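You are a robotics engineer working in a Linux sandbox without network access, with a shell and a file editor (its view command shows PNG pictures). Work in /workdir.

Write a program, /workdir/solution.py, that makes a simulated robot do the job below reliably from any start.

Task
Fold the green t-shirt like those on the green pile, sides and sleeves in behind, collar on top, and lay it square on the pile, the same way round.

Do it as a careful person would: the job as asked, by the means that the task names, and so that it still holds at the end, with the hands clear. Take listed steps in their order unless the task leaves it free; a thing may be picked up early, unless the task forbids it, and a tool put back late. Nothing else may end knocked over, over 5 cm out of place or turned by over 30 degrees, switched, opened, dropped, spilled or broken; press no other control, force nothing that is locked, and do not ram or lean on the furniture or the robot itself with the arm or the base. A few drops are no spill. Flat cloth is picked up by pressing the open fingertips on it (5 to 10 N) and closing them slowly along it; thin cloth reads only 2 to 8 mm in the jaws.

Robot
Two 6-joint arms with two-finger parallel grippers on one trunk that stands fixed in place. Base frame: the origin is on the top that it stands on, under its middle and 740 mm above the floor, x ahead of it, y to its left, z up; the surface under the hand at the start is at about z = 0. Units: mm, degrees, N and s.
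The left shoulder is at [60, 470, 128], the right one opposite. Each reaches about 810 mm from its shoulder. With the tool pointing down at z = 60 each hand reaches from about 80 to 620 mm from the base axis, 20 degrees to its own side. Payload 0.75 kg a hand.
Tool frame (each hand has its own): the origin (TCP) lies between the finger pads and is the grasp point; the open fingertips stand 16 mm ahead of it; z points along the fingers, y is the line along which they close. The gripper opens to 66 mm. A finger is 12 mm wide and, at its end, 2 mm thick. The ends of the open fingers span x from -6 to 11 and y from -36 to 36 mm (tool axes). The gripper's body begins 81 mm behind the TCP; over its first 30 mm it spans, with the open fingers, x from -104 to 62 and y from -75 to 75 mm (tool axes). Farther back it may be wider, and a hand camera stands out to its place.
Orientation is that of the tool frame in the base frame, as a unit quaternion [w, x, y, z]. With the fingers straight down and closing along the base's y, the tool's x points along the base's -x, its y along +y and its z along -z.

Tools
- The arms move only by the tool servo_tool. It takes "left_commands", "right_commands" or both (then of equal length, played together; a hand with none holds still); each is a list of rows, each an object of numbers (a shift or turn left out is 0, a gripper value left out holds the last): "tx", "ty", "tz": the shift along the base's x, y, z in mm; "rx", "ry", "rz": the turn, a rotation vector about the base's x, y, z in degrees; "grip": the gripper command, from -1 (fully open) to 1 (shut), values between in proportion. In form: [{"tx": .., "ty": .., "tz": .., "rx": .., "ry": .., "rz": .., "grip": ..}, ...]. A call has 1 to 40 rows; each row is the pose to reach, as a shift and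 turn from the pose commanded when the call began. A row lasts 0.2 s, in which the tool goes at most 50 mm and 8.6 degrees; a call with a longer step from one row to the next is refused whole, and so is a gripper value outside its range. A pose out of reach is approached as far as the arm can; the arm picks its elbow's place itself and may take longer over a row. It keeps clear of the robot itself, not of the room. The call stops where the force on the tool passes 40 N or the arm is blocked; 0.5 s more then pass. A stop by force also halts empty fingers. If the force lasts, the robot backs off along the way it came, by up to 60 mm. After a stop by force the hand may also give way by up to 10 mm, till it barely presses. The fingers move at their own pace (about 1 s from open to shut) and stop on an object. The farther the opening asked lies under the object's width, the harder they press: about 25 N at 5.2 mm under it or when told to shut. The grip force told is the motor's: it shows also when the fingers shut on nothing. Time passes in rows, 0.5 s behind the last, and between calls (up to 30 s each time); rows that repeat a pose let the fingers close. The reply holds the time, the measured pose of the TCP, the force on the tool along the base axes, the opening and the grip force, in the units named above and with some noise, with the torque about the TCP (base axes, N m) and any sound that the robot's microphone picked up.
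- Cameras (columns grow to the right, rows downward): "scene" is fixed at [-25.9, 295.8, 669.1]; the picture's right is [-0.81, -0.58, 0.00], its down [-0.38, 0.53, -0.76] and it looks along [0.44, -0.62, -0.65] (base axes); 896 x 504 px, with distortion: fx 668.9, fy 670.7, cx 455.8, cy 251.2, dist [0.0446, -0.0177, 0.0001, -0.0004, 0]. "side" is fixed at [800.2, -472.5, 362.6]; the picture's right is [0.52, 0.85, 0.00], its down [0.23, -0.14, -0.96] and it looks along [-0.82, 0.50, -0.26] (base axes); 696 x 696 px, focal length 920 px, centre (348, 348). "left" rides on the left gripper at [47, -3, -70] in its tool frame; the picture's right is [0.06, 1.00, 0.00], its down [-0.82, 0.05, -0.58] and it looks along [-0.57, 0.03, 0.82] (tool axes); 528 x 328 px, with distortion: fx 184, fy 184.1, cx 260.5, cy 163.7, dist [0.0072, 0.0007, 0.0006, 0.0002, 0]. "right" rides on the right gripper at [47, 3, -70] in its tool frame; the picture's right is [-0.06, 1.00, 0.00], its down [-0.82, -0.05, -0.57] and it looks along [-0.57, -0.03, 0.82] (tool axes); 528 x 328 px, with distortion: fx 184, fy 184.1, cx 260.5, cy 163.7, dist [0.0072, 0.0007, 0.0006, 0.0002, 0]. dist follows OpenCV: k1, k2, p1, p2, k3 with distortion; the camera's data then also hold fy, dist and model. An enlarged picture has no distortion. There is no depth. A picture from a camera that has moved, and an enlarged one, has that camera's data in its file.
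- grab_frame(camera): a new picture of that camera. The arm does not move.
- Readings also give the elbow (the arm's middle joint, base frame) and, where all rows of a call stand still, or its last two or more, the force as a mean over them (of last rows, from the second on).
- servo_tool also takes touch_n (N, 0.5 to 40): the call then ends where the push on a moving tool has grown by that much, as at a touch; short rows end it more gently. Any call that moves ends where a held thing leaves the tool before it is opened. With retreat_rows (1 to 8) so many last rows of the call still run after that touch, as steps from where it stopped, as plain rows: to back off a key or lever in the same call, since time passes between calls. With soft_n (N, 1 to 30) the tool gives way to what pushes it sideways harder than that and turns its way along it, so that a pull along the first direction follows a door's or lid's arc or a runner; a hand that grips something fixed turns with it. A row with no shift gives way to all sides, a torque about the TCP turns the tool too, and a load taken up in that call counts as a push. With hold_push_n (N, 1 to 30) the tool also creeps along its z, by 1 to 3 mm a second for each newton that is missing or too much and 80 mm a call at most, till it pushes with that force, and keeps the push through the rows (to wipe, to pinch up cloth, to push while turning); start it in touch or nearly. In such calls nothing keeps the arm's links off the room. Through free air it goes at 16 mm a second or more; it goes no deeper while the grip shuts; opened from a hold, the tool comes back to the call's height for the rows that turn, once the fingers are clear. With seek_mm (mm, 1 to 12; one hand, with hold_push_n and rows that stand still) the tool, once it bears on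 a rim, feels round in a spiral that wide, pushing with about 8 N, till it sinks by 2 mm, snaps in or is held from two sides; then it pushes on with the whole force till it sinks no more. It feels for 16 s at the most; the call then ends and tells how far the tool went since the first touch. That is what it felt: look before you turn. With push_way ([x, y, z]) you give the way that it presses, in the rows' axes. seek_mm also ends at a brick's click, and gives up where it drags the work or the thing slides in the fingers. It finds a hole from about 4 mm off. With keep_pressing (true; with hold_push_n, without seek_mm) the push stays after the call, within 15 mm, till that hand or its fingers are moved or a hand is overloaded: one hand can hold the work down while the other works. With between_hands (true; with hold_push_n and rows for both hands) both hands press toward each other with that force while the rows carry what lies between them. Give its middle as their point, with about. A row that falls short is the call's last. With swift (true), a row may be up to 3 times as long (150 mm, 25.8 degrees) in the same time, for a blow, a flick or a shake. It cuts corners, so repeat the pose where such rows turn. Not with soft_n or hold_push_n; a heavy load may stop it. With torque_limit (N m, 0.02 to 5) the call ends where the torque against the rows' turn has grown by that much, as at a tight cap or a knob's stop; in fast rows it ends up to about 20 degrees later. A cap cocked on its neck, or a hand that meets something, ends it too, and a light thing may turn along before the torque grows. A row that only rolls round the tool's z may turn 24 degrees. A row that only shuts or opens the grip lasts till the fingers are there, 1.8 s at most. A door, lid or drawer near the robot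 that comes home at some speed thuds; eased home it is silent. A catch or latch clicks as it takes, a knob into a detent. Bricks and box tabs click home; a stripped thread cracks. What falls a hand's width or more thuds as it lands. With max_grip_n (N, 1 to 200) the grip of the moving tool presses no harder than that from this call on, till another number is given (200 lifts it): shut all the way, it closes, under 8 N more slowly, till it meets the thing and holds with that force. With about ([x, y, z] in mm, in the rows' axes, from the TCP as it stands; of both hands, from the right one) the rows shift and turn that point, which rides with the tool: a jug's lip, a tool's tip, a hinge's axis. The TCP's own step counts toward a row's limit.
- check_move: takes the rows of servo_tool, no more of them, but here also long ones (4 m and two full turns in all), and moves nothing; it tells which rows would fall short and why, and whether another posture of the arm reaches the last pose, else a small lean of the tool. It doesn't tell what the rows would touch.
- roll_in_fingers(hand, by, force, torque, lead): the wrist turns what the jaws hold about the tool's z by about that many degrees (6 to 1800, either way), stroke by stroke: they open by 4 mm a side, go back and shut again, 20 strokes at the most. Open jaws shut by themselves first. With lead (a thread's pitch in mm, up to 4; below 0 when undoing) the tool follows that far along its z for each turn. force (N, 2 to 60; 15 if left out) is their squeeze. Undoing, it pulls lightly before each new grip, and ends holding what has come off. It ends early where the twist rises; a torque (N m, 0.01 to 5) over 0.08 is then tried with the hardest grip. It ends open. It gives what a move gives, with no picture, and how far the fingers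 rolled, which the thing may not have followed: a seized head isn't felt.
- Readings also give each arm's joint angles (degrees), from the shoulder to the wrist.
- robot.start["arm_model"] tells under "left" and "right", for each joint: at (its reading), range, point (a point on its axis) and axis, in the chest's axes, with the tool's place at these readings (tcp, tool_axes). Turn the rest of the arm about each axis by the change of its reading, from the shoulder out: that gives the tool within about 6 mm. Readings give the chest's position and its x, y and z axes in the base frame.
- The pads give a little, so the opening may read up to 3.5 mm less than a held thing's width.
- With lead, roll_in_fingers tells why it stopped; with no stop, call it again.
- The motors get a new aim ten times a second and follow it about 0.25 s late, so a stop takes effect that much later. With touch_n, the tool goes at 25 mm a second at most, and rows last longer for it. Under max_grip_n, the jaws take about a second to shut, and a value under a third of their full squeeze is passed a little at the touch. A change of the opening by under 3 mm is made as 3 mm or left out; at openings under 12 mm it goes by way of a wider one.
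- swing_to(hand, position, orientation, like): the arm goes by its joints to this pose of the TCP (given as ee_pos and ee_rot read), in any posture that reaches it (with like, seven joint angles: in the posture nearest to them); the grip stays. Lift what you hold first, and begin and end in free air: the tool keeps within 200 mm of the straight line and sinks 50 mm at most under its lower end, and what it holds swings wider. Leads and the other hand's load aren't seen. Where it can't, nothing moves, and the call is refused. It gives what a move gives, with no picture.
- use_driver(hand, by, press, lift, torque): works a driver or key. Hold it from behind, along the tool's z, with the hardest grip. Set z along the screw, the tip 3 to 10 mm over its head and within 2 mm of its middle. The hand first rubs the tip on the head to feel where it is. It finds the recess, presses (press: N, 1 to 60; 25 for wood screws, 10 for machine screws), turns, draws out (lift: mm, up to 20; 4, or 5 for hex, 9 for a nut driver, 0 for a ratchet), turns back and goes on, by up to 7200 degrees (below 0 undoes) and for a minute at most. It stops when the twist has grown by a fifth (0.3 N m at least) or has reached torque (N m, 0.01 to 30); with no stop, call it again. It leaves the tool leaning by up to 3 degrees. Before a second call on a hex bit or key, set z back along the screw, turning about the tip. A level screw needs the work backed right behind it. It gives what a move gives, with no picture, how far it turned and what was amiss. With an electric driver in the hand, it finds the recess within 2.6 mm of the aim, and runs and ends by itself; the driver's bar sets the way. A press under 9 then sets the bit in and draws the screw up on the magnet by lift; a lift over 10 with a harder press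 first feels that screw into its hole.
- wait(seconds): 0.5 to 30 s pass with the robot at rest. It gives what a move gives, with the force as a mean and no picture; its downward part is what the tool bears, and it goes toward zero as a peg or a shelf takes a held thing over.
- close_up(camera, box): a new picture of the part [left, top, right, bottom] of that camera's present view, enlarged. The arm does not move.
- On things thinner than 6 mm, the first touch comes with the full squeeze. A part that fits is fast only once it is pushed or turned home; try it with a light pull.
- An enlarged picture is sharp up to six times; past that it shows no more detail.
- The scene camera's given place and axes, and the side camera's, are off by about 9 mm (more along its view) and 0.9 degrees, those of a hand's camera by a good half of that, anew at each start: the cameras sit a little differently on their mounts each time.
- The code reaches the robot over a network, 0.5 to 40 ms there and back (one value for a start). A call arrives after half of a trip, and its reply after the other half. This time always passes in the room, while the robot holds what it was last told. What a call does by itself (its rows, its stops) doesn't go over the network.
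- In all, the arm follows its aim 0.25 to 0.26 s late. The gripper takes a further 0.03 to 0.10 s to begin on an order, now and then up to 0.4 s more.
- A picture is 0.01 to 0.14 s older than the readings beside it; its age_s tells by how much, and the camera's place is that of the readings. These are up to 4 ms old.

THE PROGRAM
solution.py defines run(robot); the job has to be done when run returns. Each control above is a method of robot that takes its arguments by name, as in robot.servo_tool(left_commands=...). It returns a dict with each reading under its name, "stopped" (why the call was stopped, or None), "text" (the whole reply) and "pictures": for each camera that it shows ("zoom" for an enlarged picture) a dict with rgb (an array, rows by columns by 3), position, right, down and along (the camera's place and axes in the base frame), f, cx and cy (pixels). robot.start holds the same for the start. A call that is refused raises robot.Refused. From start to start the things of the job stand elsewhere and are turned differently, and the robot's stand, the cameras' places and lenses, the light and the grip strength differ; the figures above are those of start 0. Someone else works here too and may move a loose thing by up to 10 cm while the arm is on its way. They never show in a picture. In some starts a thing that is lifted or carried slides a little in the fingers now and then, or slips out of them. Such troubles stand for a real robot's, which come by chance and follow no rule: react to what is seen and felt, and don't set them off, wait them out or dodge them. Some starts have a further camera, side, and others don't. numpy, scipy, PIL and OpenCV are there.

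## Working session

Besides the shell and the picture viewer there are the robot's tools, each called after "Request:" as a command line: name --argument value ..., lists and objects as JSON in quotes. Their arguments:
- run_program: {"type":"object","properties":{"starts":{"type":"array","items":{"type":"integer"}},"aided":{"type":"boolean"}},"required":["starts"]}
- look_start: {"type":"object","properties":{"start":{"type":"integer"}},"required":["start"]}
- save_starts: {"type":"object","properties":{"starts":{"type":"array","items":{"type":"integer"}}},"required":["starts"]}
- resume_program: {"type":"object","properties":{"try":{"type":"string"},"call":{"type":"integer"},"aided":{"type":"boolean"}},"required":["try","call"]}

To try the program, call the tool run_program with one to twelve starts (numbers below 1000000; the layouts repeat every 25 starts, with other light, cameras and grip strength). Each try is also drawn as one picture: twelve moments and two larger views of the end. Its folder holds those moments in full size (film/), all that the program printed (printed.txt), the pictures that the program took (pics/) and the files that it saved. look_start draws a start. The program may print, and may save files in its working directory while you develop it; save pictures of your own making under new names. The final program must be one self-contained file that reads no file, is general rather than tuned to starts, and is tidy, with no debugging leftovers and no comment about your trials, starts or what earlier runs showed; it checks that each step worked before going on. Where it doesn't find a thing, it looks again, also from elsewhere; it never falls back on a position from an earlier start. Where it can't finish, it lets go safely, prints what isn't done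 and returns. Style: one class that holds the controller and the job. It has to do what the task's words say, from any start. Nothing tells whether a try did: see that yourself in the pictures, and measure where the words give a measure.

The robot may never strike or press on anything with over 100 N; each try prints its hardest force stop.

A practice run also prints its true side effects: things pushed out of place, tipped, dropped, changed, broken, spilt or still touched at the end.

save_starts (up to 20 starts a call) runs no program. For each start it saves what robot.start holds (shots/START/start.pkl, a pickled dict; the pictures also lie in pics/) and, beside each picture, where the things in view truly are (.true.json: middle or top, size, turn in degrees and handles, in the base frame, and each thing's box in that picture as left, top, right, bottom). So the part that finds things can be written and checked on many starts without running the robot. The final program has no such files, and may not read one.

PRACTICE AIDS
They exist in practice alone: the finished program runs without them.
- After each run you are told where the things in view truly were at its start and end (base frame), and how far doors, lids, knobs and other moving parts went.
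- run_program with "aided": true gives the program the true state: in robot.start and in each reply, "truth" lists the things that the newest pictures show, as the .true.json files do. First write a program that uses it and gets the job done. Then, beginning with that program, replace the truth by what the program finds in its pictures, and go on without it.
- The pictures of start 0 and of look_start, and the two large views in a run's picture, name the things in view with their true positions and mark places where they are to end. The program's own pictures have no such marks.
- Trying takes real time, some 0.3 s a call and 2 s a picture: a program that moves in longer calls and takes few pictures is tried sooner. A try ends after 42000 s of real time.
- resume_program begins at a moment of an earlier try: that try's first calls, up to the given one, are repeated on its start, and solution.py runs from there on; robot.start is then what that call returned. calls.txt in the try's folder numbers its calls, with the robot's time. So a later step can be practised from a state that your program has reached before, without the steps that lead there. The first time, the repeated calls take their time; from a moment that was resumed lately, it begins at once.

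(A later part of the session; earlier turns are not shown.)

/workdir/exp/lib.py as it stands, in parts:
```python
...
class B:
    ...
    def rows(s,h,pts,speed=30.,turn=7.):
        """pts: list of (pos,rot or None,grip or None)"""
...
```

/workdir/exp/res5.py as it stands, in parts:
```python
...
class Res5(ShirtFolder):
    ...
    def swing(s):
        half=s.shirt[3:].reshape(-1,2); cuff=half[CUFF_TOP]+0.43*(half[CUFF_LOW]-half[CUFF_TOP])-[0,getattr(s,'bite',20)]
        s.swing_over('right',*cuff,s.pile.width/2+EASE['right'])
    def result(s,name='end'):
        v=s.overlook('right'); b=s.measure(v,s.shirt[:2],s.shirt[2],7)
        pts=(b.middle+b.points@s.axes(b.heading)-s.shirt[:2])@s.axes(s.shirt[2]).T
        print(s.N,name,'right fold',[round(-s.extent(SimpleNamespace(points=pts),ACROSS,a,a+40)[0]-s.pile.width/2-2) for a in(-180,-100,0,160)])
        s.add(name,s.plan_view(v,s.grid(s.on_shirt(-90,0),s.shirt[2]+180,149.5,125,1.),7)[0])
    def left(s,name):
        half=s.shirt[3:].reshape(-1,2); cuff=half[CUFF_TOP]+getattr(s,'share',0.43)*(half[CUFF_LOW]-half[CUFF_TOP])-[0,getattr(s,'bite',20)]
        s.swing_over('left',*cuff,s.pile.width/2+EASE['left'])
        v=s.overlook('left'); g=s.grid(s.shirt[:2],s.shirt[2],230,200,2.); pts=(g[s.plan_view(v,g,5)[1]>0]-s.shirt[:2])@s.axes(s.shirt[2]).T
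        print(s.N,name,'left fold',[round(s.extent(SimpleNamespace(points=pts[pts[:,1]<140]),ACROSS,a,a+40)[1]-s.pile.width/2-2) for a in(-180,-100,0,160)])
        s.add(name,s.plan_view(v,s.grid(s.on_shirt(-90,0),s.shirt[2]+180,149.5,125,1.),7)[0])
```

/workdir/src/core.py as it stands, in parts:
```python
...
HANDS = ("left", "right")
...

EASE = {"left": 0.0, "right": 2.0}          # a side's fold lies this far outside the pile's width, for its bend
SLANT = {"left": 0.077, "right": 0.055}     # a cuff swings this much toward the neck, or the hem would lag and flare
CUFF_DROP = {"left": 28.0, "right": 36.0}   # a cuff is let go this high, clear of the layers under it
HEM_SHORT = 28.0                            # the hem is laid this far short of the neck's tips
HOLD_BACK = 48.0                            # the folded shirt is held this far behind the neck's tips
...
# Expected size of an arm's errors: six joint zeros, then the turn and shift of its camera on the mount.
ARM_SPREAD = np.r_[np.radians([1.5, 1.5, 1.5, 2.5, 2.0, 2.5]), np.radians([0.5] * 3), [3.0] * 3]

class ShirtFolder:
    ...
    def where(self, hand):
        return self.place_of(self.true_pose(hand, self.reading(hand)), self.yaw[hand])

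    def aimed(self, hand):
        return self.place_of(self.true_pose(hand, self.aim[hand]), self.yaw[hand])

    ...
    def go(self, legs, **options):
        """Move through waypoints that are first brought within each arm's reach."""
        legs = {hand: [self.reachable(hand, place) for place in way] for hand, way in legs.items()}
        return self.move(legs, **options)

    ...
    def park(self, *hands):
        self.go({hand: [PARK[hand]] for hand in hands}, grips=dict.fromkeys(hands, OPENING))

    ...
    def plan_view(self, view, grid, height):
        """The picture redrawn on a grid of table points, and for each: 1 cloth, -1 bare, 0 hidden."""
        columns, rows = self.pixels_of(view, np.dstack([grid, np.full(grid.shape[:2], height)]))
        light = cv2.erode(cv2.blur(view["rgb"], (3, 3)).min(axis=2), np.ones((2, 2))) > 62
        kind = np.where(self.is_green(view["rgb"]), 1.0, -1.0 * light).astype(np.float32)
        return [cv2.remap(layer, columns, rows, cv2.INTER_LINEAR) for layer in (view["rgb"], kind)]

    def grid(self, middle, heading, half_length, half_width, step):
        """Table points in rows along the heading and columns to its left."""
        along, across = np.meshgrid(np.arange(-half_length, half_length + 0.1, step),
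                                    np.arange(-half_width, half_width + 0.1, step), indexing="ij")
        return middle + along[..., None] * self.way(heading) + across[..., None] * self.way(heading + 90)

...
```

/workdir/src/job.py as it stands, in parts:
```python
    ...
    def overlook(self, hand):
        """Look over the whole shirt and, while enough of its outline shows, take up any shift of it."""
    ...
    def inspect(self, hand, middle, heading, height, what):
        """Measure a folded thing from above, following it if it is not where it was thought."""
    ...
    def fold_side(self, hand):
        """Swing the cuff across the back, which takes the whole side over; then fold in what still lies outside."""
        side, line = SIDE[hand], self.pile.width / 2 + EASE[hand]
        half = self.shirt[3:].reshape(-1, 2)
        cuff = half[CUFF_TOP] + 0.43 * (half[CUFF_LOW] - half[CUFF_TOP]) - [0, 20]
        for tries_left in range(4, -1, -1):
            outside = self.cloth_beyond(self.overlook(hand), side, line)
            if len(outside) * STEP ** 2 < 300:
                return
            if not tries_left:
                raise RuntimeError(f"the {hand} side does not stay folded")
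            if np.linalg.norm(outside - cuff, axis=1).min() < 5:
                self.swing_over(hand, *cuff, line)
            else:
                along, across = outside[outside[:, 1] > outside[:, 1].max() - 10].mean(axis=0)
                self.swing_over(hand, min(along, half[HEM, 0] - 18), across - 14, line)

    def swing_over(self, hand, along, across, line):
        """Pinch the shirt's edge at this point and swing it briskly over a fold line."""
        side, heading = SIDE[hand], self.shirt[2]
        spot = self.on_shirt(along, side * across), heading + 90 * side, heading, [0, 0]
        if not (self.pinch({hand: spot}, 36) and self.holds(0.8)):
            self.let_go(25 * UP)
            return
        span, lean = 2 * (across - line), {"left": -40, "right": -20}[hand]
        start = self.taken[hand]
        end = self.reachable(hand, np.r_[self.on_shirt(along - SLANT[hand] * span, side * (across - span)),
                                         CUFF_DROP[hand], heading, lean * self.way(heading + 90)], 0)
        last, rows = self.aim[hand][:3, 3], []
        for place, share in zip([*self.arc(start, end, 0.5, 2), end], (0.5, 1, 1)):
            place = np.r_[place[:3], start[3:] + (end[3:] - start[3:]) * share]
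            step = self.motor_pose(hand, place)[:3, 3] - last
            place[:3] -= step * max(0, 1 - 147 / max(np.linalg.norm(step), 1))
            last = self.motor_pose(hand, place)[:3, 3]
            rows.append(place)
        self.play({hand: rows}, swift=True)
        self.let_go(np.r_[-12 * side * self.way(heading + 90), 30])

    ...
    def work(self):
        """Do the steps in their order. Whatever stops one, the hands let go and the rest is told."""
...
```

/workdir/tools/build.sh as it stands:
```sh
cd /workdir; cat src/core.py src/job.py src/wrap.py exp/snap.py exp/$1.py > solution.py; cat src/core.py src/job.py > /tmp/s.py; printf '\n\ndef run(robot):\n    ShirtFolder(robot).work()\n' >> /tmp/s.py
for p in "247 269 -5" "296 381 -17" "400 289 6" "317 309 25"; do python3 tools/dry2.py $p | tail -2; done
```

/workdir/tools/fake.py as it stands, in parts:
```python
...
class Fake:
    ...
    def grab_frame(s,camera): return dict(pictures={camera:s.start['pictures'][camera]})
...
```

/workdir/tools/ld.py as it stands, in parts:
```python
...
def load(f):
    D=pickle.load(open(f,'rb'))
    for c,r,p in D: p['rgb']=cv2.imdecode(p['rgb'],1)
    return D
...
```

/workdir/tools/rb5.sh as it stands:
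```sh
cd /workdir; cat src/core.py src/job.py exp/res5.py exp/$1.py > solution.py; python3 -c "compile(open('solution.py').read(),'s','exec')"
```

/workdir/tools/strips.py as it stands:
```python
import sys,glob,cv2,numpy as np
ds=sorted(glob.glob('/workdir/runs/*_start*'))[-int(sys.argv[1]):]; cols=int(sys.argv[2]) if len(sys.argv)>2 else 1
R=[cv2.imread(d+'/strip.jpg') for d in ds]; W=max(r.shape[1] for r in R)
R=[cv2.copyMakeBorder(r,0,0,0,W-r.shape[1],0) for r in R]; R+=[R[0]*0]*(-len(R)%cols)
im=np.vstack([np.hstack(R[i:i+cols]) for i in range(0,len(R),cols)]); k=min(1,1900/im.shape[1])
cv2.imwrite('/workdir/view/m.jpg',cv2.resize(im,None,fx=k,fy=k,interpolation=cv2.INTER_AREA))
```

Request:
resume_program --try "134_start300" --call 42

```text
start 300: the program ran to its end; ended at 75 s after 9 calls; force stops 0; side effects: none; picture: runs/142_start300/film.png
truly, at the start (base frame, mm): green t-shirt middle [279.0, -100.0, 2.0], its own corners (two of the hem, then the upper outer ends) [[510.0, 67.0, 2.0], [510.0, -266.0, 2.0], [164.0, -352.0, 3.0], [164.0, 152.0, 3.0]], the middle of its top edge [76.0, -100.0, 2.0], 100% lying open; folded green t-shirt middle [388.0, 282.0, 31.0], turned 80.0 degrees; folded green t-shirt middle [391.0, 294.0, 10.0], turned 77.0 degrees
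truly, at the end (base frame, mm): green t-shirt middle [278.0, -132.0, 4.0], its own corners (two of the hem, then the upper outer ends) [[510.0, -79.0, 8.0], [507.0, -263.0, 2.0], [160.0, -345.0, 2.0], [167.0, -171.0, 18.0]], the middle of its top edge [78.0, -91.0, 2.0], 76% lying open
300 b12 h37 left fold [-13, -17, -13, -9]
```

```bash
cd /workdir && cp src/final_084.py solution.py; python3 tools/strips.py 4 4; grep -h "n=3 [lr].* \(37\)\.  " runs/139*/log.txt runs/14[0-2]*/log.txt
```

```text
t=68.6 n=3 l want [ 188.8 -158.2   37.     0.3    0.2  -40. ] err [ 1.6  8.2 -7.2  0.  -0.6  1.7] w 1.7 
t=68.7 n=3 l want [ 184.1 -151.1   37.     0.3    0.2  -40. ] err [ 1.2  7.8 -7.6  0.3 -0.2  1.5] w 2.0 
t=70.0 n=3 l want [ 189.  -149.    37.    -0.6   -0.4  -40. ] err [ 0.8  5.6 -6.2  0.4 -0.6  1.3] w 1.9 
t=69.0 n=3 l want [ 184.8 -154.2   37.     0.4    0.3  -40. ] err [ 4.3  7.9 -3.4  0.1 -0.   1.4] w 1.9 
```

View /workdir/view/m.jpg

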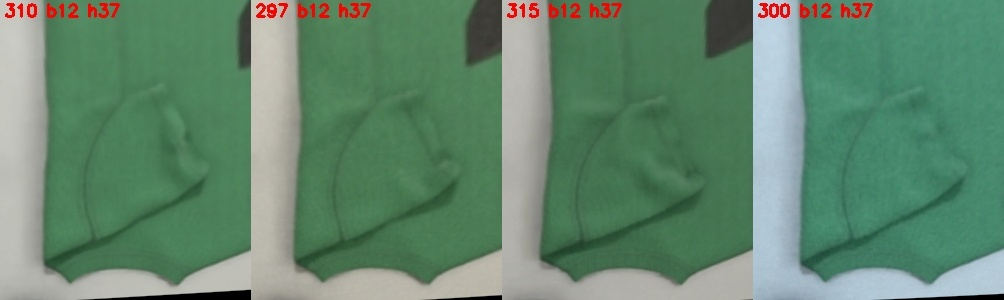

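```bash
cd /workdir && cat > exp/f8.py <<'E'
CUFF_DROP.update(left=41,right=41)
class X(Res5):
    bite=12
def run(robot):
    s=X(robot); s.left('b%d h%d'%(s.bite,CUFF_DROP['left'])); s.park('left'); s.bite=20; s.yaw['right']=20.; s.overlook('right'); s.swing(); s.result('right20 h41')
E
bash tools/rb5.sh f8
```

```text
(no output)
```

Request:
resume_program --try "139_start310" --call 42

```text
start 310: the program ran to its end; ended at 95 s after 22 calls; force stops 0; side effects: none; picture: runs/143_start310/film.png
truly, at the start (base frame, mm): green t-shirt middle [279.0, -100.0, 2.0], its own corners (two of the hem, then the upper outer ends) [[510.0, 67.0, 2.0], [510.0, -266.0, 2.0], [164.0, -352.0, 3.0], [164.0, 152.0, 3.0]], the middle of its top edge [76.0, -100.0, 2.0], 100% lying open; folded green t-shirt middle [384.0, 286.0, 31.0], turned 98.0 degrees; folded green t-shirt middle [382.0, 289.0, 10.0], turned 96.0 degrees
truly, at the end (base frame, mm): green t-shirt middle [278.0, -101.0, 7.0], its own corners (two of the hem, then the upper outer ends) [[511.0, -72.0, 7.0], [505.0, -128.0, 7.0], [160.0, -37.0, 22.0], [172.0, -174.0, 15.0]], the middle of its top edge [79.0, -100.0, 2.0], 49% lying open; folded green t-shirt middle [384.0, 286.0, 31.0], turned 98.0 degrees; folded green t-shirt middle [382.0, 289.0, 10.0], turned 96.0 degrees
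310 b12 h41 left fold [-10, -12, -10, -2]
310 right20 h41 right fold [4, 0, -6, -10]
```

Request:
resume_program --try "140_start297" --call 42

```text
start 297: the program ran to its end; ended at 96 s after 22 calls; force stops 0; side effects: none; picture: runs/144_start297/film.png
truly, at the start (base frame, mm): green t-shirt middle [279.0, -100.0, 2.0], its own corners (two of the hem, then the upper outer ends) [[510.0, 67.0, 2.0], [511.0, -266.0, 2.0], [164.0, -352.0, 3.0], [164.0, 153.0, 3.0]], the middle of its top edge [76.0, -100.0, 2.0], 100% lying open; folded green t-shirt middle [338.0, 300.0, 31.0], turned 92.0 degrees; folded green t-shirt middle [338.0, 308.0, 10.0], turned 90.0 degrees
truly, at the end (base frame, mm): green t-shirt middle [277.0, -103.0, 7.0], its own corners (two of the hem, then the upper outer ends) [[507.0, -77.0, 8.0], [507.0, -142.0, 8.0], [164.0, -49.0, 20.0], [167.0, -132.0, 17.0]], the middle of its top edge [79.0, -100.0, 2.0], 52% lying open; folded green t-shirt middle [338.0, 300.0, 31.0], turned 92.0 degrees; folded green t-shirt middle [338.0, 308.0, 10.0], turned 90.0 degrees
297 b12 h41 left fold [-8, -14, -12, -4]
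297 right20 h41 right fold [6, 4, 2, 0]
```

Request:
resume_program --try "141_start315" --call 45

```text
start 315: the program ran to its end; ended at 96 s after 22 calls; force stops 0; side effects: none; picture: runs/145_start315/film.png
truly, at the start (base frame, mm): green t-shirt middle [279.0, -100.0, 2.0], its own corners (two of the hem, then the upper outer ends) [[510.0, 67.0, 2.0], [510.0, -266.0, 2.0], [164.0, -352.0, 3.0], [164.0, 152.0, 3.0]], the middle of its top edge [76.0, -100.0, 2.0], 100% lying open; folded green t-shirt middle [287.0, 329.0, 31.0], turned 74.0 degrees; folded green t-shirt middle [292.0, 337.0, 10.0], turned 72.0 degrees
truly, at the end (base frame, mm): green t-shirt middle [276.0, -103.0, 7.0], its own corners (two of the hem, then the upper outer ends) [[503.0, -86.0, 9.0], [505.0, -140.0, 8.0], [162.0, -44.0, 23.0], [157.0, -167.0, 13.0]], the middle of its top edge [79.0, -104.0, 2.0], 50% lying open; folded green t-shirt middle [287.0, 329.0, 31.0], turned 74.0 degrees; folded green t-shirt middle [292.0, 337.0, 10.0], turned 72.0 degrees
315 b12 h41 left fold [-7, -15, -15, -5]
315 right20 h41 right fold [5, 1, -5, -7]
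```

Request:
resume_program --try "142_start300" --call 42

```text
start 300: the program ran to its end; ended at 95 s after 22 calls; force stops 0; side effects: none; picture: runs/146_start300/film.png
truly, at the start (base frame, mm): green t-shirt middle [279.0, -100.0, 2.0], its own corners (two of the hem, then the upper outer ends) [[510.0, 67.0, 2.0], [510.0, -266.0, 2.0], [164.0, -352.0, 3.0], [164.0, 152.0, 3.0]], the middle of its top edge [76.0, -100.0, 2.0], 100% lying open; folded green t-shirt middle [388.0, 282.0, 31.0], turned 80.0 degrees; folded green t-shirt middle [391.0, 294.0, 10.0], turned 77.0 degrees
truly, at the end (base frame, mm): green t-shirt middle [279.0, -106.0, 7.0], its own corners (two of the hem, then the upper outer ends) [[510.0, -87.0, 13.0], [508.0, -147.0, 8.0], [156.0, -63.0, 20.0], [168.0, -165.0, 21.0]], the middle of its top edge [79.0, -99.0, 2.0], 51% lying open; folded green t-shirt middle [388.0, 282.0, 31.0], turned 80.0 degrees; folded green t-shirt middle [391.0, 294.0, 10.0], turned 77.0 degrees
300 b12 h41 left fold [-13, -17, -13, -9]
300 right20 h41 right fold [5, 5, 1, 1]
```

```bash
cd /workdir && cp src/final_084.py solution.py; python3 tools/strips.py 4 2
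```

```text
(no output)
```

View /workdir/view/m.jpg

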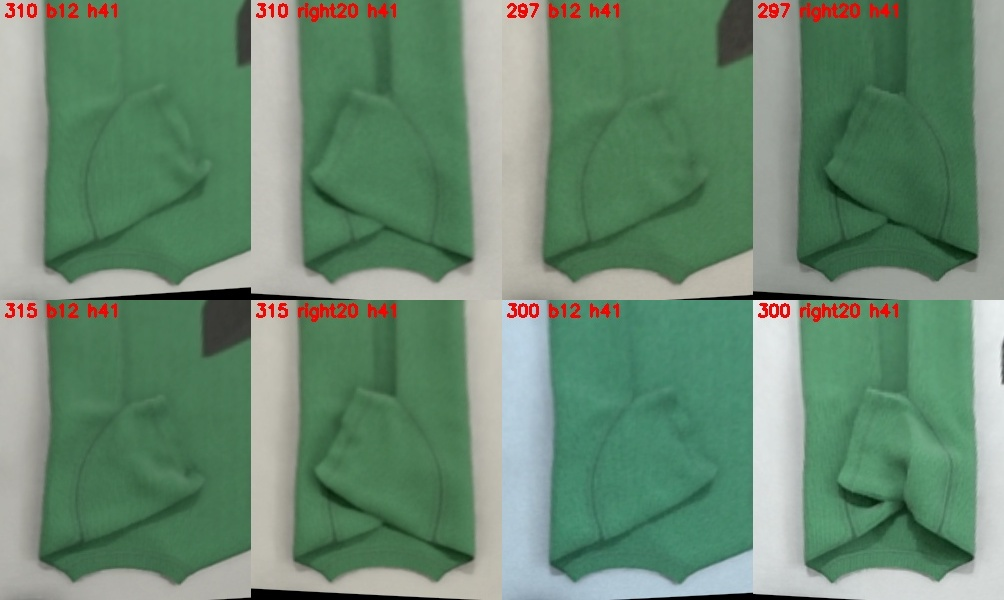

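```bash
cd /workdir && cp src/core.py src/core_084.py && cp src/job.py src/job_084.py && python3 - <<'E'
import re
c=open('src/core.py').read(); j=open('src/job.py').read()
c=c.replace('EASE = {"left": 0.0, "right": 2.0} ','EASE = {"left": 3.0, "right": 2.0} ')
c=c.replace('CUFF_DROP = {"left": 28.0, "right": 36.0}   # a cuff is let go this high, clear of the layers under it\n',
 'CUFF_BITE = {"left": 12.0, "right": 20.0}   # it is pinched this far in from its edge\nCUFF_DROP = 39.0                            # and let go this high, clear of the layers under it\n')
c=c.replace('np.radians([0.5] * 3), [3.0] * 3]','np.radians([0.5] * 3), 3.0, 3.0, 6.0]')
j=j.replace('- [0, 20]','- [0, CUFF_BITE[hand]]').replace('CUFF_DROP[hand]','CUFF_DROP')
open('src/core.py','w').write(c); open('src/job.py','w').write(j)
E
diff src/core.py src/core_084.py; diff src/job.py src/job_084.py; cat shots/310/pics/000_scene.true.json | head -70; cat tools/ft2.py; cat tools/dry2.py | head -60
```

```text
26c26
< EASE = {"left": 3.0, "right": 2.0}          # a side's fold lies this far outside the pile's width, for its bend
---
> EASE = {"left": 0.0, "right": 2.0}          # a side's fold lies this far outside the pile's width, for its bend
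28,29c28
< CUFF_BITE = {"left": 12.0, "right": 20.0}   # it is pinched this far in from its edge
< CUFF_DROP = 39.0                            # and let go this high, clear of the layers under it
---
> CUFF_DROP = {"left": 28.0, "right": 36.0}   # a cuff is let go this high, clear of the layers under it
47c46
< ARM_SPREAD = np.r_[np.radians([1.5, 1.5, 1.5, 2.5, 2.0, 2.5]), np.radians([0.5] * 3), 3.0, 3.0, 6.0]
---
> ARM_SPREAD = np.r_[np.radians([1.5, 1.5, 1.5, 2.5, 2.0, 2.5]), np.radians([0.5] * 3), [3.0] * 3]
268c268
<         cuff = half[CUFF_TOP] + 0.43 * (half[CUFF_LOW] - half[CUFF_TOP]) - [0, CUFF_BITE[hand]]
---
>         cuff = half[CUFF_TOP] + 0.43 * (half[CUFF_LOW] - half[CUFF_TOP]) - [0, 20]
291c291
<                                          CUFF_DROP, heading, lean * self.way(heading + 90)], 0)
---
>                                          CUFF_DROP[hand], heading, lean * self.way(heading + 90)], 0)
{"time_s": 0.0, "things": [{"name": "green t-shirt", "centre": [279.0, -100.0, 2.0], "corners": [[164.0, 152.0, 3.0], [164.0, -352.0, 3.0], [510.0, -266.0, 2.0], [510.0, 67.0, 2.0]], "top_z": 8.0, "own_corners": [[510.0, 67.0, 2.0], [510.0, -266.0, 2.0], [164.0, -352.0, 3.0], [164.0, 152.0, 3.0]], "lies_open": 1.0, "neck": [76.0, -100.0, 2.0], "box": [303, 287, 640, 507]}, {"name": "folded green t-shirt", "centre": [384.0, 286.0, 31.0], "size": [189.0, 229.0, 21.0], "yaw": 98.0, "tilt": 0, "foot_top_z": [21.0, 42.0], "box": [660, 319, 848, 431]}, {"name": "folded green t-shirt", "centre": [382.0, 289.0, 10.0], "size": [189.0, 229.0, 21.0], "yaw": 96.0, "tilt": 0, "foot_top_z": [-2.0, 22.0], "box": [664, 351, 850, 443]}]}import pickle,numpy as np,cv2
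exec(open('/workdir/src/final_084.py').read())
np.set_printoptions(precision=2,suppress=True,linewidth=200)
D=pickle.load(open('/workdir/view/ft.pkl','rb')); P={r['n']:r for r in pickle.load(open('/workdir/view/pp.pkl','rb'))}
f=ShirtFolder.__new__(ShirtFolder)
def corners(b):
    x0,y0,k=150,95,4
    c=cv2.resize(b[y0:185,x0:375],None,fx=k,fy=k,interpolation=cv2.INTER_LINEAR)
    dark=c<0.68*np.percentile(c[:, 70*k:-70*k],30)
    v,u=np.nonzero(dark); q=np.c_[(u+.5)/k-.5+x0,(v+.5)/k-.5+y0]; out=[]
    for s in(-1,1):
        m=q[s*(q[:,0]-260)>0]; out.append(m[np.argmin(m@[s*.75,.66])])
    return np.array(out)
res={}
for h in HANDS:
    X=[];X0=[];U=[]
    for d in D:
        p=d['pic'][h]; lens=np.array([[184,0,260.5],[0,184.1,163.7],[0,0,1.]]),np.array(p['dist'],float)
        u=corners(d['bright'][h]); r=f.rays({'lens':lens},u); e=d['errors'][h]; U.append(u.ravel())
        for M,out in ((d['mount'][h]@f.frame(f.turn(e[6:9]),e[9:]),X),(d['mount'][h],X0)):
            w=r@M[:3,:3].T
            # both corners at one tool z, 66 apart in y
            t=w/w[:,2:]; z=66/abs(t[1,1]-t[0,1]); pts=M[:3,3]+t*z
            out.append([*pts.mean(0),np.degrees((pts[1,0]-pts[0,0])/66)])
    X,X0=np.array(X),np.array(X0); res[h]=X
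    print(h,'px sd',np.std(U,0),'\n  given mount: mean',X0.mean(0),'sd',X0.std(0),'\n  fitted mount: mean',X.mean(0),'sd',X.std(0))
    E=np.array([d['errors'][h] for d in D]); print('  corr of residual z with e11',np.corrcoef(X[:,2],E[:,11])[0,1],'y with e9',np.corrcoef(X[:,1],E[:,9])[0,1])
Y={'near':[(P[d['n']]['laid'][1,0]-P[d['n']]['laid'][0,0])/2 for d in D],'far':[(P[d['n']]['laid'][1,2]-P[d['n']]['laid'][0,2])/2 for d in D],
   'collar':[P[d['n']]['collar'][0] for d in D],'mid':[d['mid'][1] for d in D],'neck':[d['neck'][1] for d in D]}
print(' '*8,*['%7s'%y for y in Y])
for h in HANDS:
    for k,nm in enumerate('x y z roll'.split()): print('%-8s'%(h[0]+' '+nm),*['%7.2f'%np.corrcoef(res[h][:,k],y)[0,1] for y in Y.values()])
A=np.c_[res['left'][:,:3],res['right'][:,:3],np.ones(len(D))]
for k,y in Y.items():
    c=np.linalg.lstsq(A,y,rcond=None)[0]; print(k,c[:-1],'sd',np.std(y).round(1),'->',(np.std(y-A@c)*np.sqrt(60/53)).round(1))
pickle.dump(res,open('/workdir/view/ft2.pkl','wb'))
# dry run with canned perception: finds programming errors and refused rows
import sys,os,pickle,numpy as np
sys.path.insert(0,'/workdir/tools'); from fake import Fake
os.makedirs('/tmp/dry',exist_ok=True); os.chdir('/tmp/dry')
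exec(open('/tmp/s.py').read())
def box(m,h,L,W,height=12):
    a,b=np.meshgrid(np.arange(-L/2,L/2,2.),np.arange(-W/2,W/2,2.))
    return SimpleNamespace(middle=np.array(m,float),heading=h,length=L,width=W,height=height,view=None,points=np.c_[a.ravel(),b.ravel()])
C=ShirtFolder
def survey(s): s.shirt=np.r_[285,-100,0,TEE.ravel()]
C.survey_shirt=survey
HOME=[float(x) for x in sys.argv[1:4]] or [400,289,6]
def fp(s): s.top=42; s.pile=box(HOME[:2],HOME[2],223,177,32)
C.find_pile=fp
cnt={'n':0}
def cb(s,v,side,line):
    cnt['n']+=1; k=(cnt['n']-1)%3
    if k==0: return np.array([[-74.5,217.6]]*100)
    if k==1: return np.array([[210,166.]]*100)
    return np.zeros((0,2))
C.cloth_beyond=cb
def ov(s,h): v=s.look_from(h,np.r_[s.on_shirt(-155,50+50*SIDE[h]),284,0,0,0]); v['matched']=0; return v
C.overlook=ov
C.measure=lambda s,v,m,h,z: box(m,h,452,184,z) if z==7 else box(m,h,226,186 if z==12 else 177,z)
C.top_of=lambda s,b:70
C.collar_lead=lambda s,b: 3
hold={'n':0}
def holds(s,least): hold['n']+=1; return least not in(1.5,5.4)
C.holds=holds
T=iter([(40,0),(-40,900),(0,900),(3,0)])
C.collar_on=lambda s,*a: next(T)
run(Fake(0))
```

```bash
cd /workdir && cat > exp/dev6.py <<'E'

import pickle,copy,glob
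class Count:
    def __init__(s,r,n=0): s.r,s.n,s.start,s.Refused=r,n,r.start,r.Refused
    def __getattr__(s,k):
        def f(**a):
            s.last=getattr(s.r,k)(**a); s.n+=1; return s.last
        return f
KEYS=('links','mount','errors','top','pile','shirt','packet','narrowest','aim','yaw','taken')
class Dev(ShirtFolder):
    def __init__(s,robot,resume=None):
        s.marks={}; s.f=open('log.txt','w'); s.moved=None
        if resume is None:
            super().__init__(Count(robot)); s.first=s.look_from; s.tourviews=[]
        else:
            best=None
            for p in sorted(glob.glob('/workdir/runs/*/marks.pkl')):
                for k,m in pickle.load(open(p,'rb')).items():
                    if k==resume:
                        d=np.linalg.norm(np.array(m['pos'])-[robot.start[h+'_ee_pos'] for h in HANDS])+abs(m['t']-robot.start['clock'])
                        if best is None or d<=best[0]: best=d,p,m
            d,p,m=best; print('state',p.split('/')[-2],round(d,2)); s.robot=Count(robot,m['call']); s.state=robot.start; s.moved=m['moved']
            for k in KEYS: setattr(s,k,m['S'][k])
    def log(s,*a):
        with np.printoptions(precision=1,suppress=True,linewidth=200): print(*a,file=s.f,flush=True)
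    def play(s,rows,grips=None,**o):
        ok=super().play(rows,grips,**o); L=s.state
        for h in rows:
            s.log(f"#{s.robot.n} t={L['clock']:.1f} n={len(rows[h])}",h[0],'want',np.array(rows[h][-1]),'err',s.where(h)-rows[h][-1],'w',L[h+'_width'],'F',L[h+'_force'],(L['stopped'] or '')[:90])
        return ok
    def mark(s,name,grab=True,**more):
        if grab: s.robot.grab_frame(camera='scene')
        while name in s.marks: name+='+'
        L=s.robot.last; S={k:copy.deepcopy(getattr(s,k)) for k in KEYS if k not in('pile','packet')}; S.update(pile=s.pile,packet=s.packet)
        s.marks[name]=dict(call=s.robot.n,t=L['clock'],truth=L.get('truth'),pos=[L[h+'_ee_pos'] for h in HANDS],where=[s.where(h) for h in HANDS],aimed=[s.aimed(h) for h in HANDS],
            width=[L[h+'_width'] for h in HANDS],S=S,moved=s.moved,**more)
        s.log('MARK',name,s.robot.n)
    def dump(s): pickle.dump(s.marks,open('marks.pkl','wb'))
    def shot(s,name,view,middle,heading,z,L=150,W=140,rect=True):
        im=s.plan_view(view,s.grid(middle,heading+180,L,W,1.),z)[0].copy()
        if rect: cv2.rectangle(im,(W-95,L-115),(W+95,L+115),(255,80,0),1)
        cv2.imwrite(name+'.png',im[...,::-1])
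    def overlook(s,hand):
        v=super().overlook(hand); s.mark('over_'+hand,False,view=v); return v
    def check_packet(s,*a):
        super().check_packet(*a); s.mark('packet',False)
    def lay_on(s,pile):
        s.moved=pile; s.mark('lay_on'); s.laying=True; super().lay_on(pile); s.laying=False
        s.go({"right": [[300, -150, 200, 90, 0, 10]]})
        w=s.inspect("left", pile.middle, pile.heading, s.top + 14, "pile"); s.mark('released',False,view=w.view)
    def sides_of(s,*a):
        r=super().sides_of(*a); s.mark('sides',False,sides=r); return r
    def carry(s,steps,speed):
        ok=super().carry(steps,speed)
        if getattr(s,'laying',0): s.mark({1:'lift',4:'hang',5:'down'}[len(steps)])
        return ok
    def smooth(s,*a):
        super().smooth(*a); s.mark('smooth',args=a[1:])
    def collar_on(s,pile,view):
        r=super().collar_on(pile,view); s.mark('collar',False,view=view,collar=r); return r
    def check_stack(s,whole,pile):
        s.mark('end',False,view=whole.view); super().check_stack(whole,pile)
E
cat > exp/g1.py <<'E'
def run(robot):
    s=Dev(robot)
    try: s.work()
    finally: s.dump()
E
cat > tools/rb6.sh <<'E'
cd /workdir; cat src/core.py src/job.py exp/dev6.py exp/$1.py > solution.py; python3 -c "compile(open('solution.py').read(),'s','exec')"
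E
bash tools/rb6.sh g1
```

```text
(no output)
```

Request:
run_program --starts '[321]' --aided true

```text
start 321: the program ran to its end; ended at 64 s after 44 calls; force stops 0; side effects: none; picture: runs/147_start321/film.png
truly, at the start (base frame, mm): green t-shirt middle [279.0, -100.0, 2.0], its own corners (two of the hem, then the upper outer ends) [[510.0, 67.0, 2.0], [510.0, -266.0, 2.0], [164.0, -352.0, 3.0], [164.0, 152.0, 3.0]], the middle of its top edge [76.0, -100.0, 2.0], 100% lying open; folded green t-shirt middle [261.0, 280.0, 31.0], turned 80.0 degrees; folded green t-shirt middle [265.0, 292.0, 10.0], turned 77.0 degrees
truly, at the end (base frame, mm): green t-shirt middle [279.0, -100.0, 2.0], its own corners (two of the hem, then the upper outer ends) [[510.0, 67.0, 2.0], [510.0, -266.0, 2.0], [164.0, -352.0, 3.0], [164.0, 152.0, 3.0]], the middle of its top edge [76.0, -100.0, 2.0], 100% lying open; folded green t-shirt middle [261.0, 280.0, 31.0], turned 80.0 degrees; folded green t-shirt middle [265.0, 292.0, 10.0], turned 77.0 degrees
Stopped: 'clock'. Not done: folding in the sides, folding the shirt in half, turning it round, laying it on the pile.
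```

```bash
cd /workdir && d=$(ls -d runs/*_start321); ls -la $d; python3 - <<'E'
import pickle,glob,numpy as np
from types import SimpleNamespace
M=pickle.load(open(glob.glob('/workdir/runs/*_start321/marks.pkl')[0],'rb'))
for k,m in M.items():
    t=[x for x in m['truth'] or [] if x['name']=='green t-shirt']
    print(k,m['call'],m['t'],{a:b for a,b in t[0].items() if a not in('name','box')} if t else None)
E
```

```text
total 1204
drwxr-xr-x   4 agent agent    4096 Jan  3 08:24 .
drwxr-xr-x 397 agent agent   12288 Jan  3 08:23 ..
-rw-r--r--   1 agent agent     830 Jan  1  1970 calls.txt
drwxr-xr-x   2 agent agent    4096 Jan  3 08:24 film
-rw-r--r--   1 agent agent 1126508 Jan  1  1970 film.png
-rw-r--r--   1 agent agent    2590 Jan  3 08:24 log.txt
-rw-r--r--   1 agent agent       5 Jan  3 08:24 marks.pkl
drwxr-xr-x   2 agent agent    4096 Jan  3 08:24 pics
-rw-r--r--   1 agent agent     118 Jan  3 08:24 printed.txt
-rw-r--r--   1 agent agent   57380 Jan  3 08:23 solution.py
```

```bash
cd /workdir && python3 - <<'E'
s=open('exp/dev6.py').read()
s=s.replace("L=s.robot.last; S=","L=s.state; S=").replace("truth=L.get('truth')","truth=s.robot.last.get('truth')")
open('exp/dev6.py','w').write(s)
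E
rm runs/147_start321/marks.pkl; bash tools/rb6.sh g1
```

```text
(no output)
```

Request:
run_program --starts '[321]' --aided true

```text
start 321: the program ran to its end; ended at 239 s after 163 calls; force stops 0; side effects: none; picture: runs/148_start321/film.png
truly, at the start (base frame, mm): green t-shirt middle [279.0, -100.0, 2.0], its own corners (two of the hem, then the upper outer ends) [[510.0, 67.0, 2.0], [510.0, -266.0, 2.0], [164.0, -352.0, 3.0], [164.0, 152.0, 3.0]], the middle of its top edge [76.0, -100.0, 2.0], 100% lying open; folded green t-shirt middle [261.0, 280.0, 31.0], turned 80.0 degrees; folded green t-shirt middle [265.0, 292.0, 10.0], turned 77.0 degrees
truly, at the end (base frame, mm): green t-shirt middle [263.0, 277.0, 54.0], its own corners (two of the hem, then the upper outer ends) [[172.0, 269.0, 49.0], [173.0, 323.0, 44.0], [223.0, 233.0, 53.0], [252.0, 326.0, 55.0]], the middle of its top edge [164.0, 300.0, 43.0], 26% lying open; folded green t-shirt middle [261.0, 279.0, 31.0], turned 78.0 degrees; folded green t-shirt middle [262.0, 285.0, 10.0], turned 77.0 degrees
The shirt lies folded on the pile.
```

```bash
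cd /workdir && d=$(ls -d runs/*_start321|tail -1); ls -la $d; python3 - <<'E'
import pickle,glob,numpy as np
from types import SimpleNamespace
M=pickle.load(open(glob.glob('/workdir/runs/*_start321/marks.pkl')[0],'rb'))
for k,m in M.items():
    t=[x for x in m['truth'] or [] if x['name']=='green t-shirt']
    print(k,m['call'],m['t'],{a:b for a,b in t[0].items() if a not in('name','box')} if t else None)
E
```

```text
total 8628
drwxr-xr-x   4 agent agent    4096 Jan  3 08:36 .
drwxr-xr-x 398 agent agent   12288 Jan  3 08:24 ..
-rw-r--r--   1 agent agent    3395 Jan  1  1970 calls.txt
drwxr-xr-x   2 agent agent    4096 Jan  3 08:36 film
-rw-r--r--   1 agent agent 1157595 Jan  1  1970 film.png
-rw-r--r--   1 agent agent   17025 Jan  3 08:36 log.txt
-rw-r--r--   1 agent agent 7559982 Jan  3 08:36 marks.pkl
drwxr-xr-x   2 agent agent    4096 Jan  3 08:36 pics
-rw-r--r--   1 agent agent      35 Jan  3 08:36 printed.txt
-rw-r--r--   1 agent agent   57386 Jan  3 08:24 solution.py
over_left 42 60.3 {'centre': [279.0, -100.0, 2.0], 'corners': [[164.0, 152.0, 3.0], [164.0, -352.0, 3.0], [510.0, -266.0, 2.0], [510.0, 67.0, 2.0]], 'top_z': 8.0, 'own_corners': [[510.0, 67.0, 2.0], [510.0, -266.0, 2.0], [164.0, -352.0, 3.0], [164.0, 152.0, 3.0]], 'lies_open': 1.0, 'neck': [76.0, -100.0, 2.0]}
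over_left+ 51 73.4 {'centre': [276.0, -130.0, 4.0], 'corners': [[90.0, -3.0, 3.0], [161.0, -348.0, 2.0], [509.0, -262.0, 2.0], [502.0, -11.0, 14.0]], 'top_z': 22.0, 'own_corners': [[505.0, -74.0, 8.0], [509.0, -262.0, 2.0], [161.0, -348.0, 2.0], [157.0, -153.0, 20.0]], 'lies_open': 0.76, 'neck': [78.0, -95.0, 2.0]}
over_right 55 80.0 {'centre': [276.0, -130.0, 4.0], 'corners': [[90.0, -3.0, 3.0], [161.0, -348.0, 2.0], [509.0, -262.0, 2.0], [502.0, -11.0, 14.0]], 'top_z': 22.0, 'own_corners': [[505.0, -74.0, 8.0], [509.0, -262.0, 2.0], [161.0, -348.0, 2.0], [157.0, -153.0, 20.0]], 'lies_open': 0.76, 'neck': [78.0, -95.0, 2.0]}
over_right+ 64 93.4 {'centre': [276.0, -101.0, 7.0], 'corners': [[86.0, -12.0, 3.0], [86.0, -191.0, 11.0], [506.0, -187.0, 11.0], [502.0, -12.0, 14.0]], 'top_z': 26.0, 'own_corners': [[504.0, -76.0, 8.0], [507.0, -126.0, 8.0], [165.0, -47.0, 21.0], [162.0, -135.0, 20.0]], 'lies_open': 0.5, 'neck': [79.0, -103.0, 2.0]}
over_right++ 67 95.5 {'centre': [276.0, -101.0, 7.0], 'corners': [[86.0, -12.0, 3.0], [86.0, -191.0, 11.0], [506.0, -187.0, 11.0], [502.0, -12.0, 14.0]], 'top_z': 26.0, 'own_corners': [[504.0, -76.0, 8.0], [507.0, -126.0, 8.0], [165.0, -47.0, 21.0], [162.0, -135.0, 20.0]], 'lies_open': 0.5, 'neck': [79.0, -103.0, 2.0]}
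sides 71 99.8 {'centre': [276.0, -101.0, 7.0], 'corners': [[86.0, -12.0, 3.0], [86.0, -191.0, 11.0], [506.0, -187.0, 11.0], [502.0, -12.0, 14.0]], 'top_z': 26.0, 'own_corners': [[504.0, -76.0, 8.0], [507.0, -126.0, 8.0], [165.0, -47.0, 21.0], [162.0, -135.0, 20.0]], 'lies_open': 0.5, 'neck': [79.0, -103.0, 2.0]}
sides+ 75 103.5 {'centre': [276.0, -101.0, 7.0], 'corners': [[86.0, -12.0, 3.0], [86.0, -191.0, 11.0], [506.0, -187.0, 11.0], [502.0, -12.0, 14.0]], 'top_z': 26.0, 'own_corners': [[504.0, -76.0, 8.0], [507.0, -126.0, 8.0], [165.0, -47.0, 21.0], [162.0, -135.0, 20.0]], 'lies_open': 0.5, 'neck': [79.0, -103.0, 2.0]}
packet 87 126.2 {'centre': [199.0, -102.0, 13.0], 'corners': [[95.0, -12.0, 3.0], [95.0, -193.0, 9.0], [290.0, -185.0, 26.0], [291.0, -21.0, 9.0]], 'top_z': 40.0, 'own_corners': [[109.0, -79.0, 8.0], [96.0, -146.0, 19.0], [165.0, -47.0, 11.0], [169.0, -136.0, 17.0]], 'lies_open': 0.27, 'neck': [87.0, -104.0, 2.0]}
packet+ 95 143.7 {'centre': [253.0, -135.0, 12.0], 'corners': [[160.0, -55.0, 25.0], [161.0, -218.0, 9.0], [360.0, -221.0, 4.0], [353.0, -40.0, 8.0]], 'top_z': 39.0, 'own_corners': [[344.0, -155.0, 7.0], [354.0, -95.0, 16.0], [289.0, -189.0, 11.0], [282.0, -99.0, 16.0]], 'lies_open': 0.27, 'neck': [365.0, -129.0, 2.0]}
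lay_on 110 162.2 {'centre': [253.0, -135.0, 12.0], 'corners': [[160.0, -55.0, 25.0], [161.0, -218.0, 9.0], [360.0, -221.0, 4.0], [353.0, -40.0, 8.0]], 'top_z': 39.0, 'own_corners': [[344.0, -155.0, 7.0], [354.0, -95.0, 16.0], [289.0, -189.0, 11.0], [282.0, -99.0, 16.0]], 'lies_open': 0.27, 'neck': [365.0, -129.0, 2.0]}
packet++ 113 165.2 {'centre': [253.0, -135.0, 12.0], 'corners': [[160.0, -55.0, 25.0], [161.0, -218.0, 9.0], [360.0, -221.0, 4.0], [353.0, -40.0, 8.0]], 'top_z': 39.0, 'own_corners': [[344.0, -155.0, 7.0], [354.0, -95.0, 16.0], [289.0, -189.0, 11.0], [282.0, -99.0, 16.0]], 'lies_open': 0.27, 'neck': [365.0, -129.0, 2.0]}
sides++ 117 168.4 {'centre': [253.0, -135.0, 12.0], 'corners': [[160.0, -55.0, 25.0], [161.0, -218.0, 9.0], [360.0, -221.0, 4.0], [353.0, -40.0, 8.0]], 'top_z': 39.0, 'own_corners': [[344.0, -155.0, 7.0], [354.0, -95.0, 16.0], [289.0, -189.0, 11.0], [282.0, -99.0, 16.0]], 'lies_open': 0.27, 'neck': [365.0, -129.0, 2.0]}
lift 122 175.3 {'centre': [254.0, -138.0, 23.0], 'corners': [[160.0, -61.0, 24.0], [167.0, -225.0, 18.0], [343.0, -200.0, 68.0], [369.0, -85.0, 28.0]], 'top_z': 76.0, 'own_corners': [[328.0, -157.0, 28.0], [344.0, -102.0, 34.0], [287.0, -190.0, 42.0], [283.0, -99.0, 24.0]], 'lies_open': 0.23, 'neck': [359.0, -137.0, 6.0]}
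hang 124 180.1 {'centre': [383.0, 165.0, 178.0], 'corners': [[350.0, 240.0, 107.0], [388.0, 79.0, 115.0], [425.0, 93.0, 111.0], [384.0, 247.0, 118.0]], 'top_z': 293.0, 'own_corners': [[376.0, 149.0, 255.0], [362.0, 184.0, 272.0], [382.0, 113.0, 209.0], [364.0, 201.0, 203.0]], 'lies_open': 0.08, 'neck': [426.0, 175.0, 261.0]}
down 126 183.6 {'centre': [266.0, 150.0, 62.0], 'corners': [[174.0, 220.0, 100.0], [198.0, 62.0, 109.0], [364.0, 78.0, 60.0], [345.0, 241.0, 55.0]], 'top_z': 110.0, 'own_corners': [[187.0, 121.0, 75.0], [171.0, 167.0, 73.0], [238.0, 96.0, 58.0], [237.0, 190.0, 55.0]], 'lies_open': 0.22, 'neck': [178.0, 153.0, 99.0]}
released 131 194.3 {'centre': [265.0, 147.0, 57.0], 'corners': [[151.0, 194.0, 54.0], [180.0, 50.0, 57.0], [365.0, 78.0, 59.0], [344.0, 242.0, 54.0]], 'top_z': 96.0, 'own_corners': [[184.0, 113.0, 49.0], [173.0, 145.0, 48.0], [241.0, 92.0, 55.0], [237.0, 187.0, 56.0]], 'lies_open': 0.23, 'neck': [172.0, 143.0, 72.0]}
smooth 139 206.2 {'centre': [262.0, 145.0, 54.0], 'corners': [[158.0, 224.0, 53.0], [187.0, 34.0, 52.0], [364.0, 78.0, 59.0], [342.0, 241.0, 57.0]], 'top_z': 80.0, 'own_corners': [[181.0, 104.0, 49.0], [162.0, 157.0, 44.0], [240.0, 90.0, 54.0], [234.0, 187.0, 55.0]], 'lies_open': 0.26, 'neck': [162.0, 131.0, 43.0]}
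smooth+ 146 213.3 {'centre': [262.0, 145.0, 54.0], 'corners': [[157.0, 224.0, 51.0], [186.0, 34.0, 52.0], [366.0, 79.0, 58.0], [341.0, 241.0, 54.0]], 'top_z': 77.0, 'own_corners': [[181.0, 104.0, 49.0], [162.0, 157.0, 43.0], [240.0, 90.0, 53.0], [234.0, 187.0, 55.0]], 'lies_open': 0.26, 'neck': [162.0, 131.0, 43.0]}
collar 150 219.4 {'centre': [262.0, 145.0, 54.0], 'corners': [[157.0, 224.0, 51.0], [186.0, 34.0, 52.0], [366.0, 79.0, 58.0], [341.0, 241.0, 54.0]], 'top_z': 77.0, 'own_corners': [[181.0, 104.0, 49.0], [162.0, 157.0, 43.0], [240.0, 90.0, 53.0], [234.0, 187.0, 55.0]], 'lies_open': 0.26, 'neck': [162.0, 131.0, 43.0]}
end 162 238.0 {'centre': [263.0, 277.0, 54.0], 'corners': [[152.0, 201.0, 52.0], [337.0, 178.0, 58.0], [371.0, 339.0, 54.0], [192.0, 387.0, 51.0]], 'top_z': 77.0, 'own_corners': [[172.0, 269.0, 49.0], [173.0, 323.0, 44.0], [223.0, 233.0, 53.0], [252.0, 326.0, 55.0]], 'lies_open': 0.26, 'neck': [164.0, 300.0, 43.0]}
```

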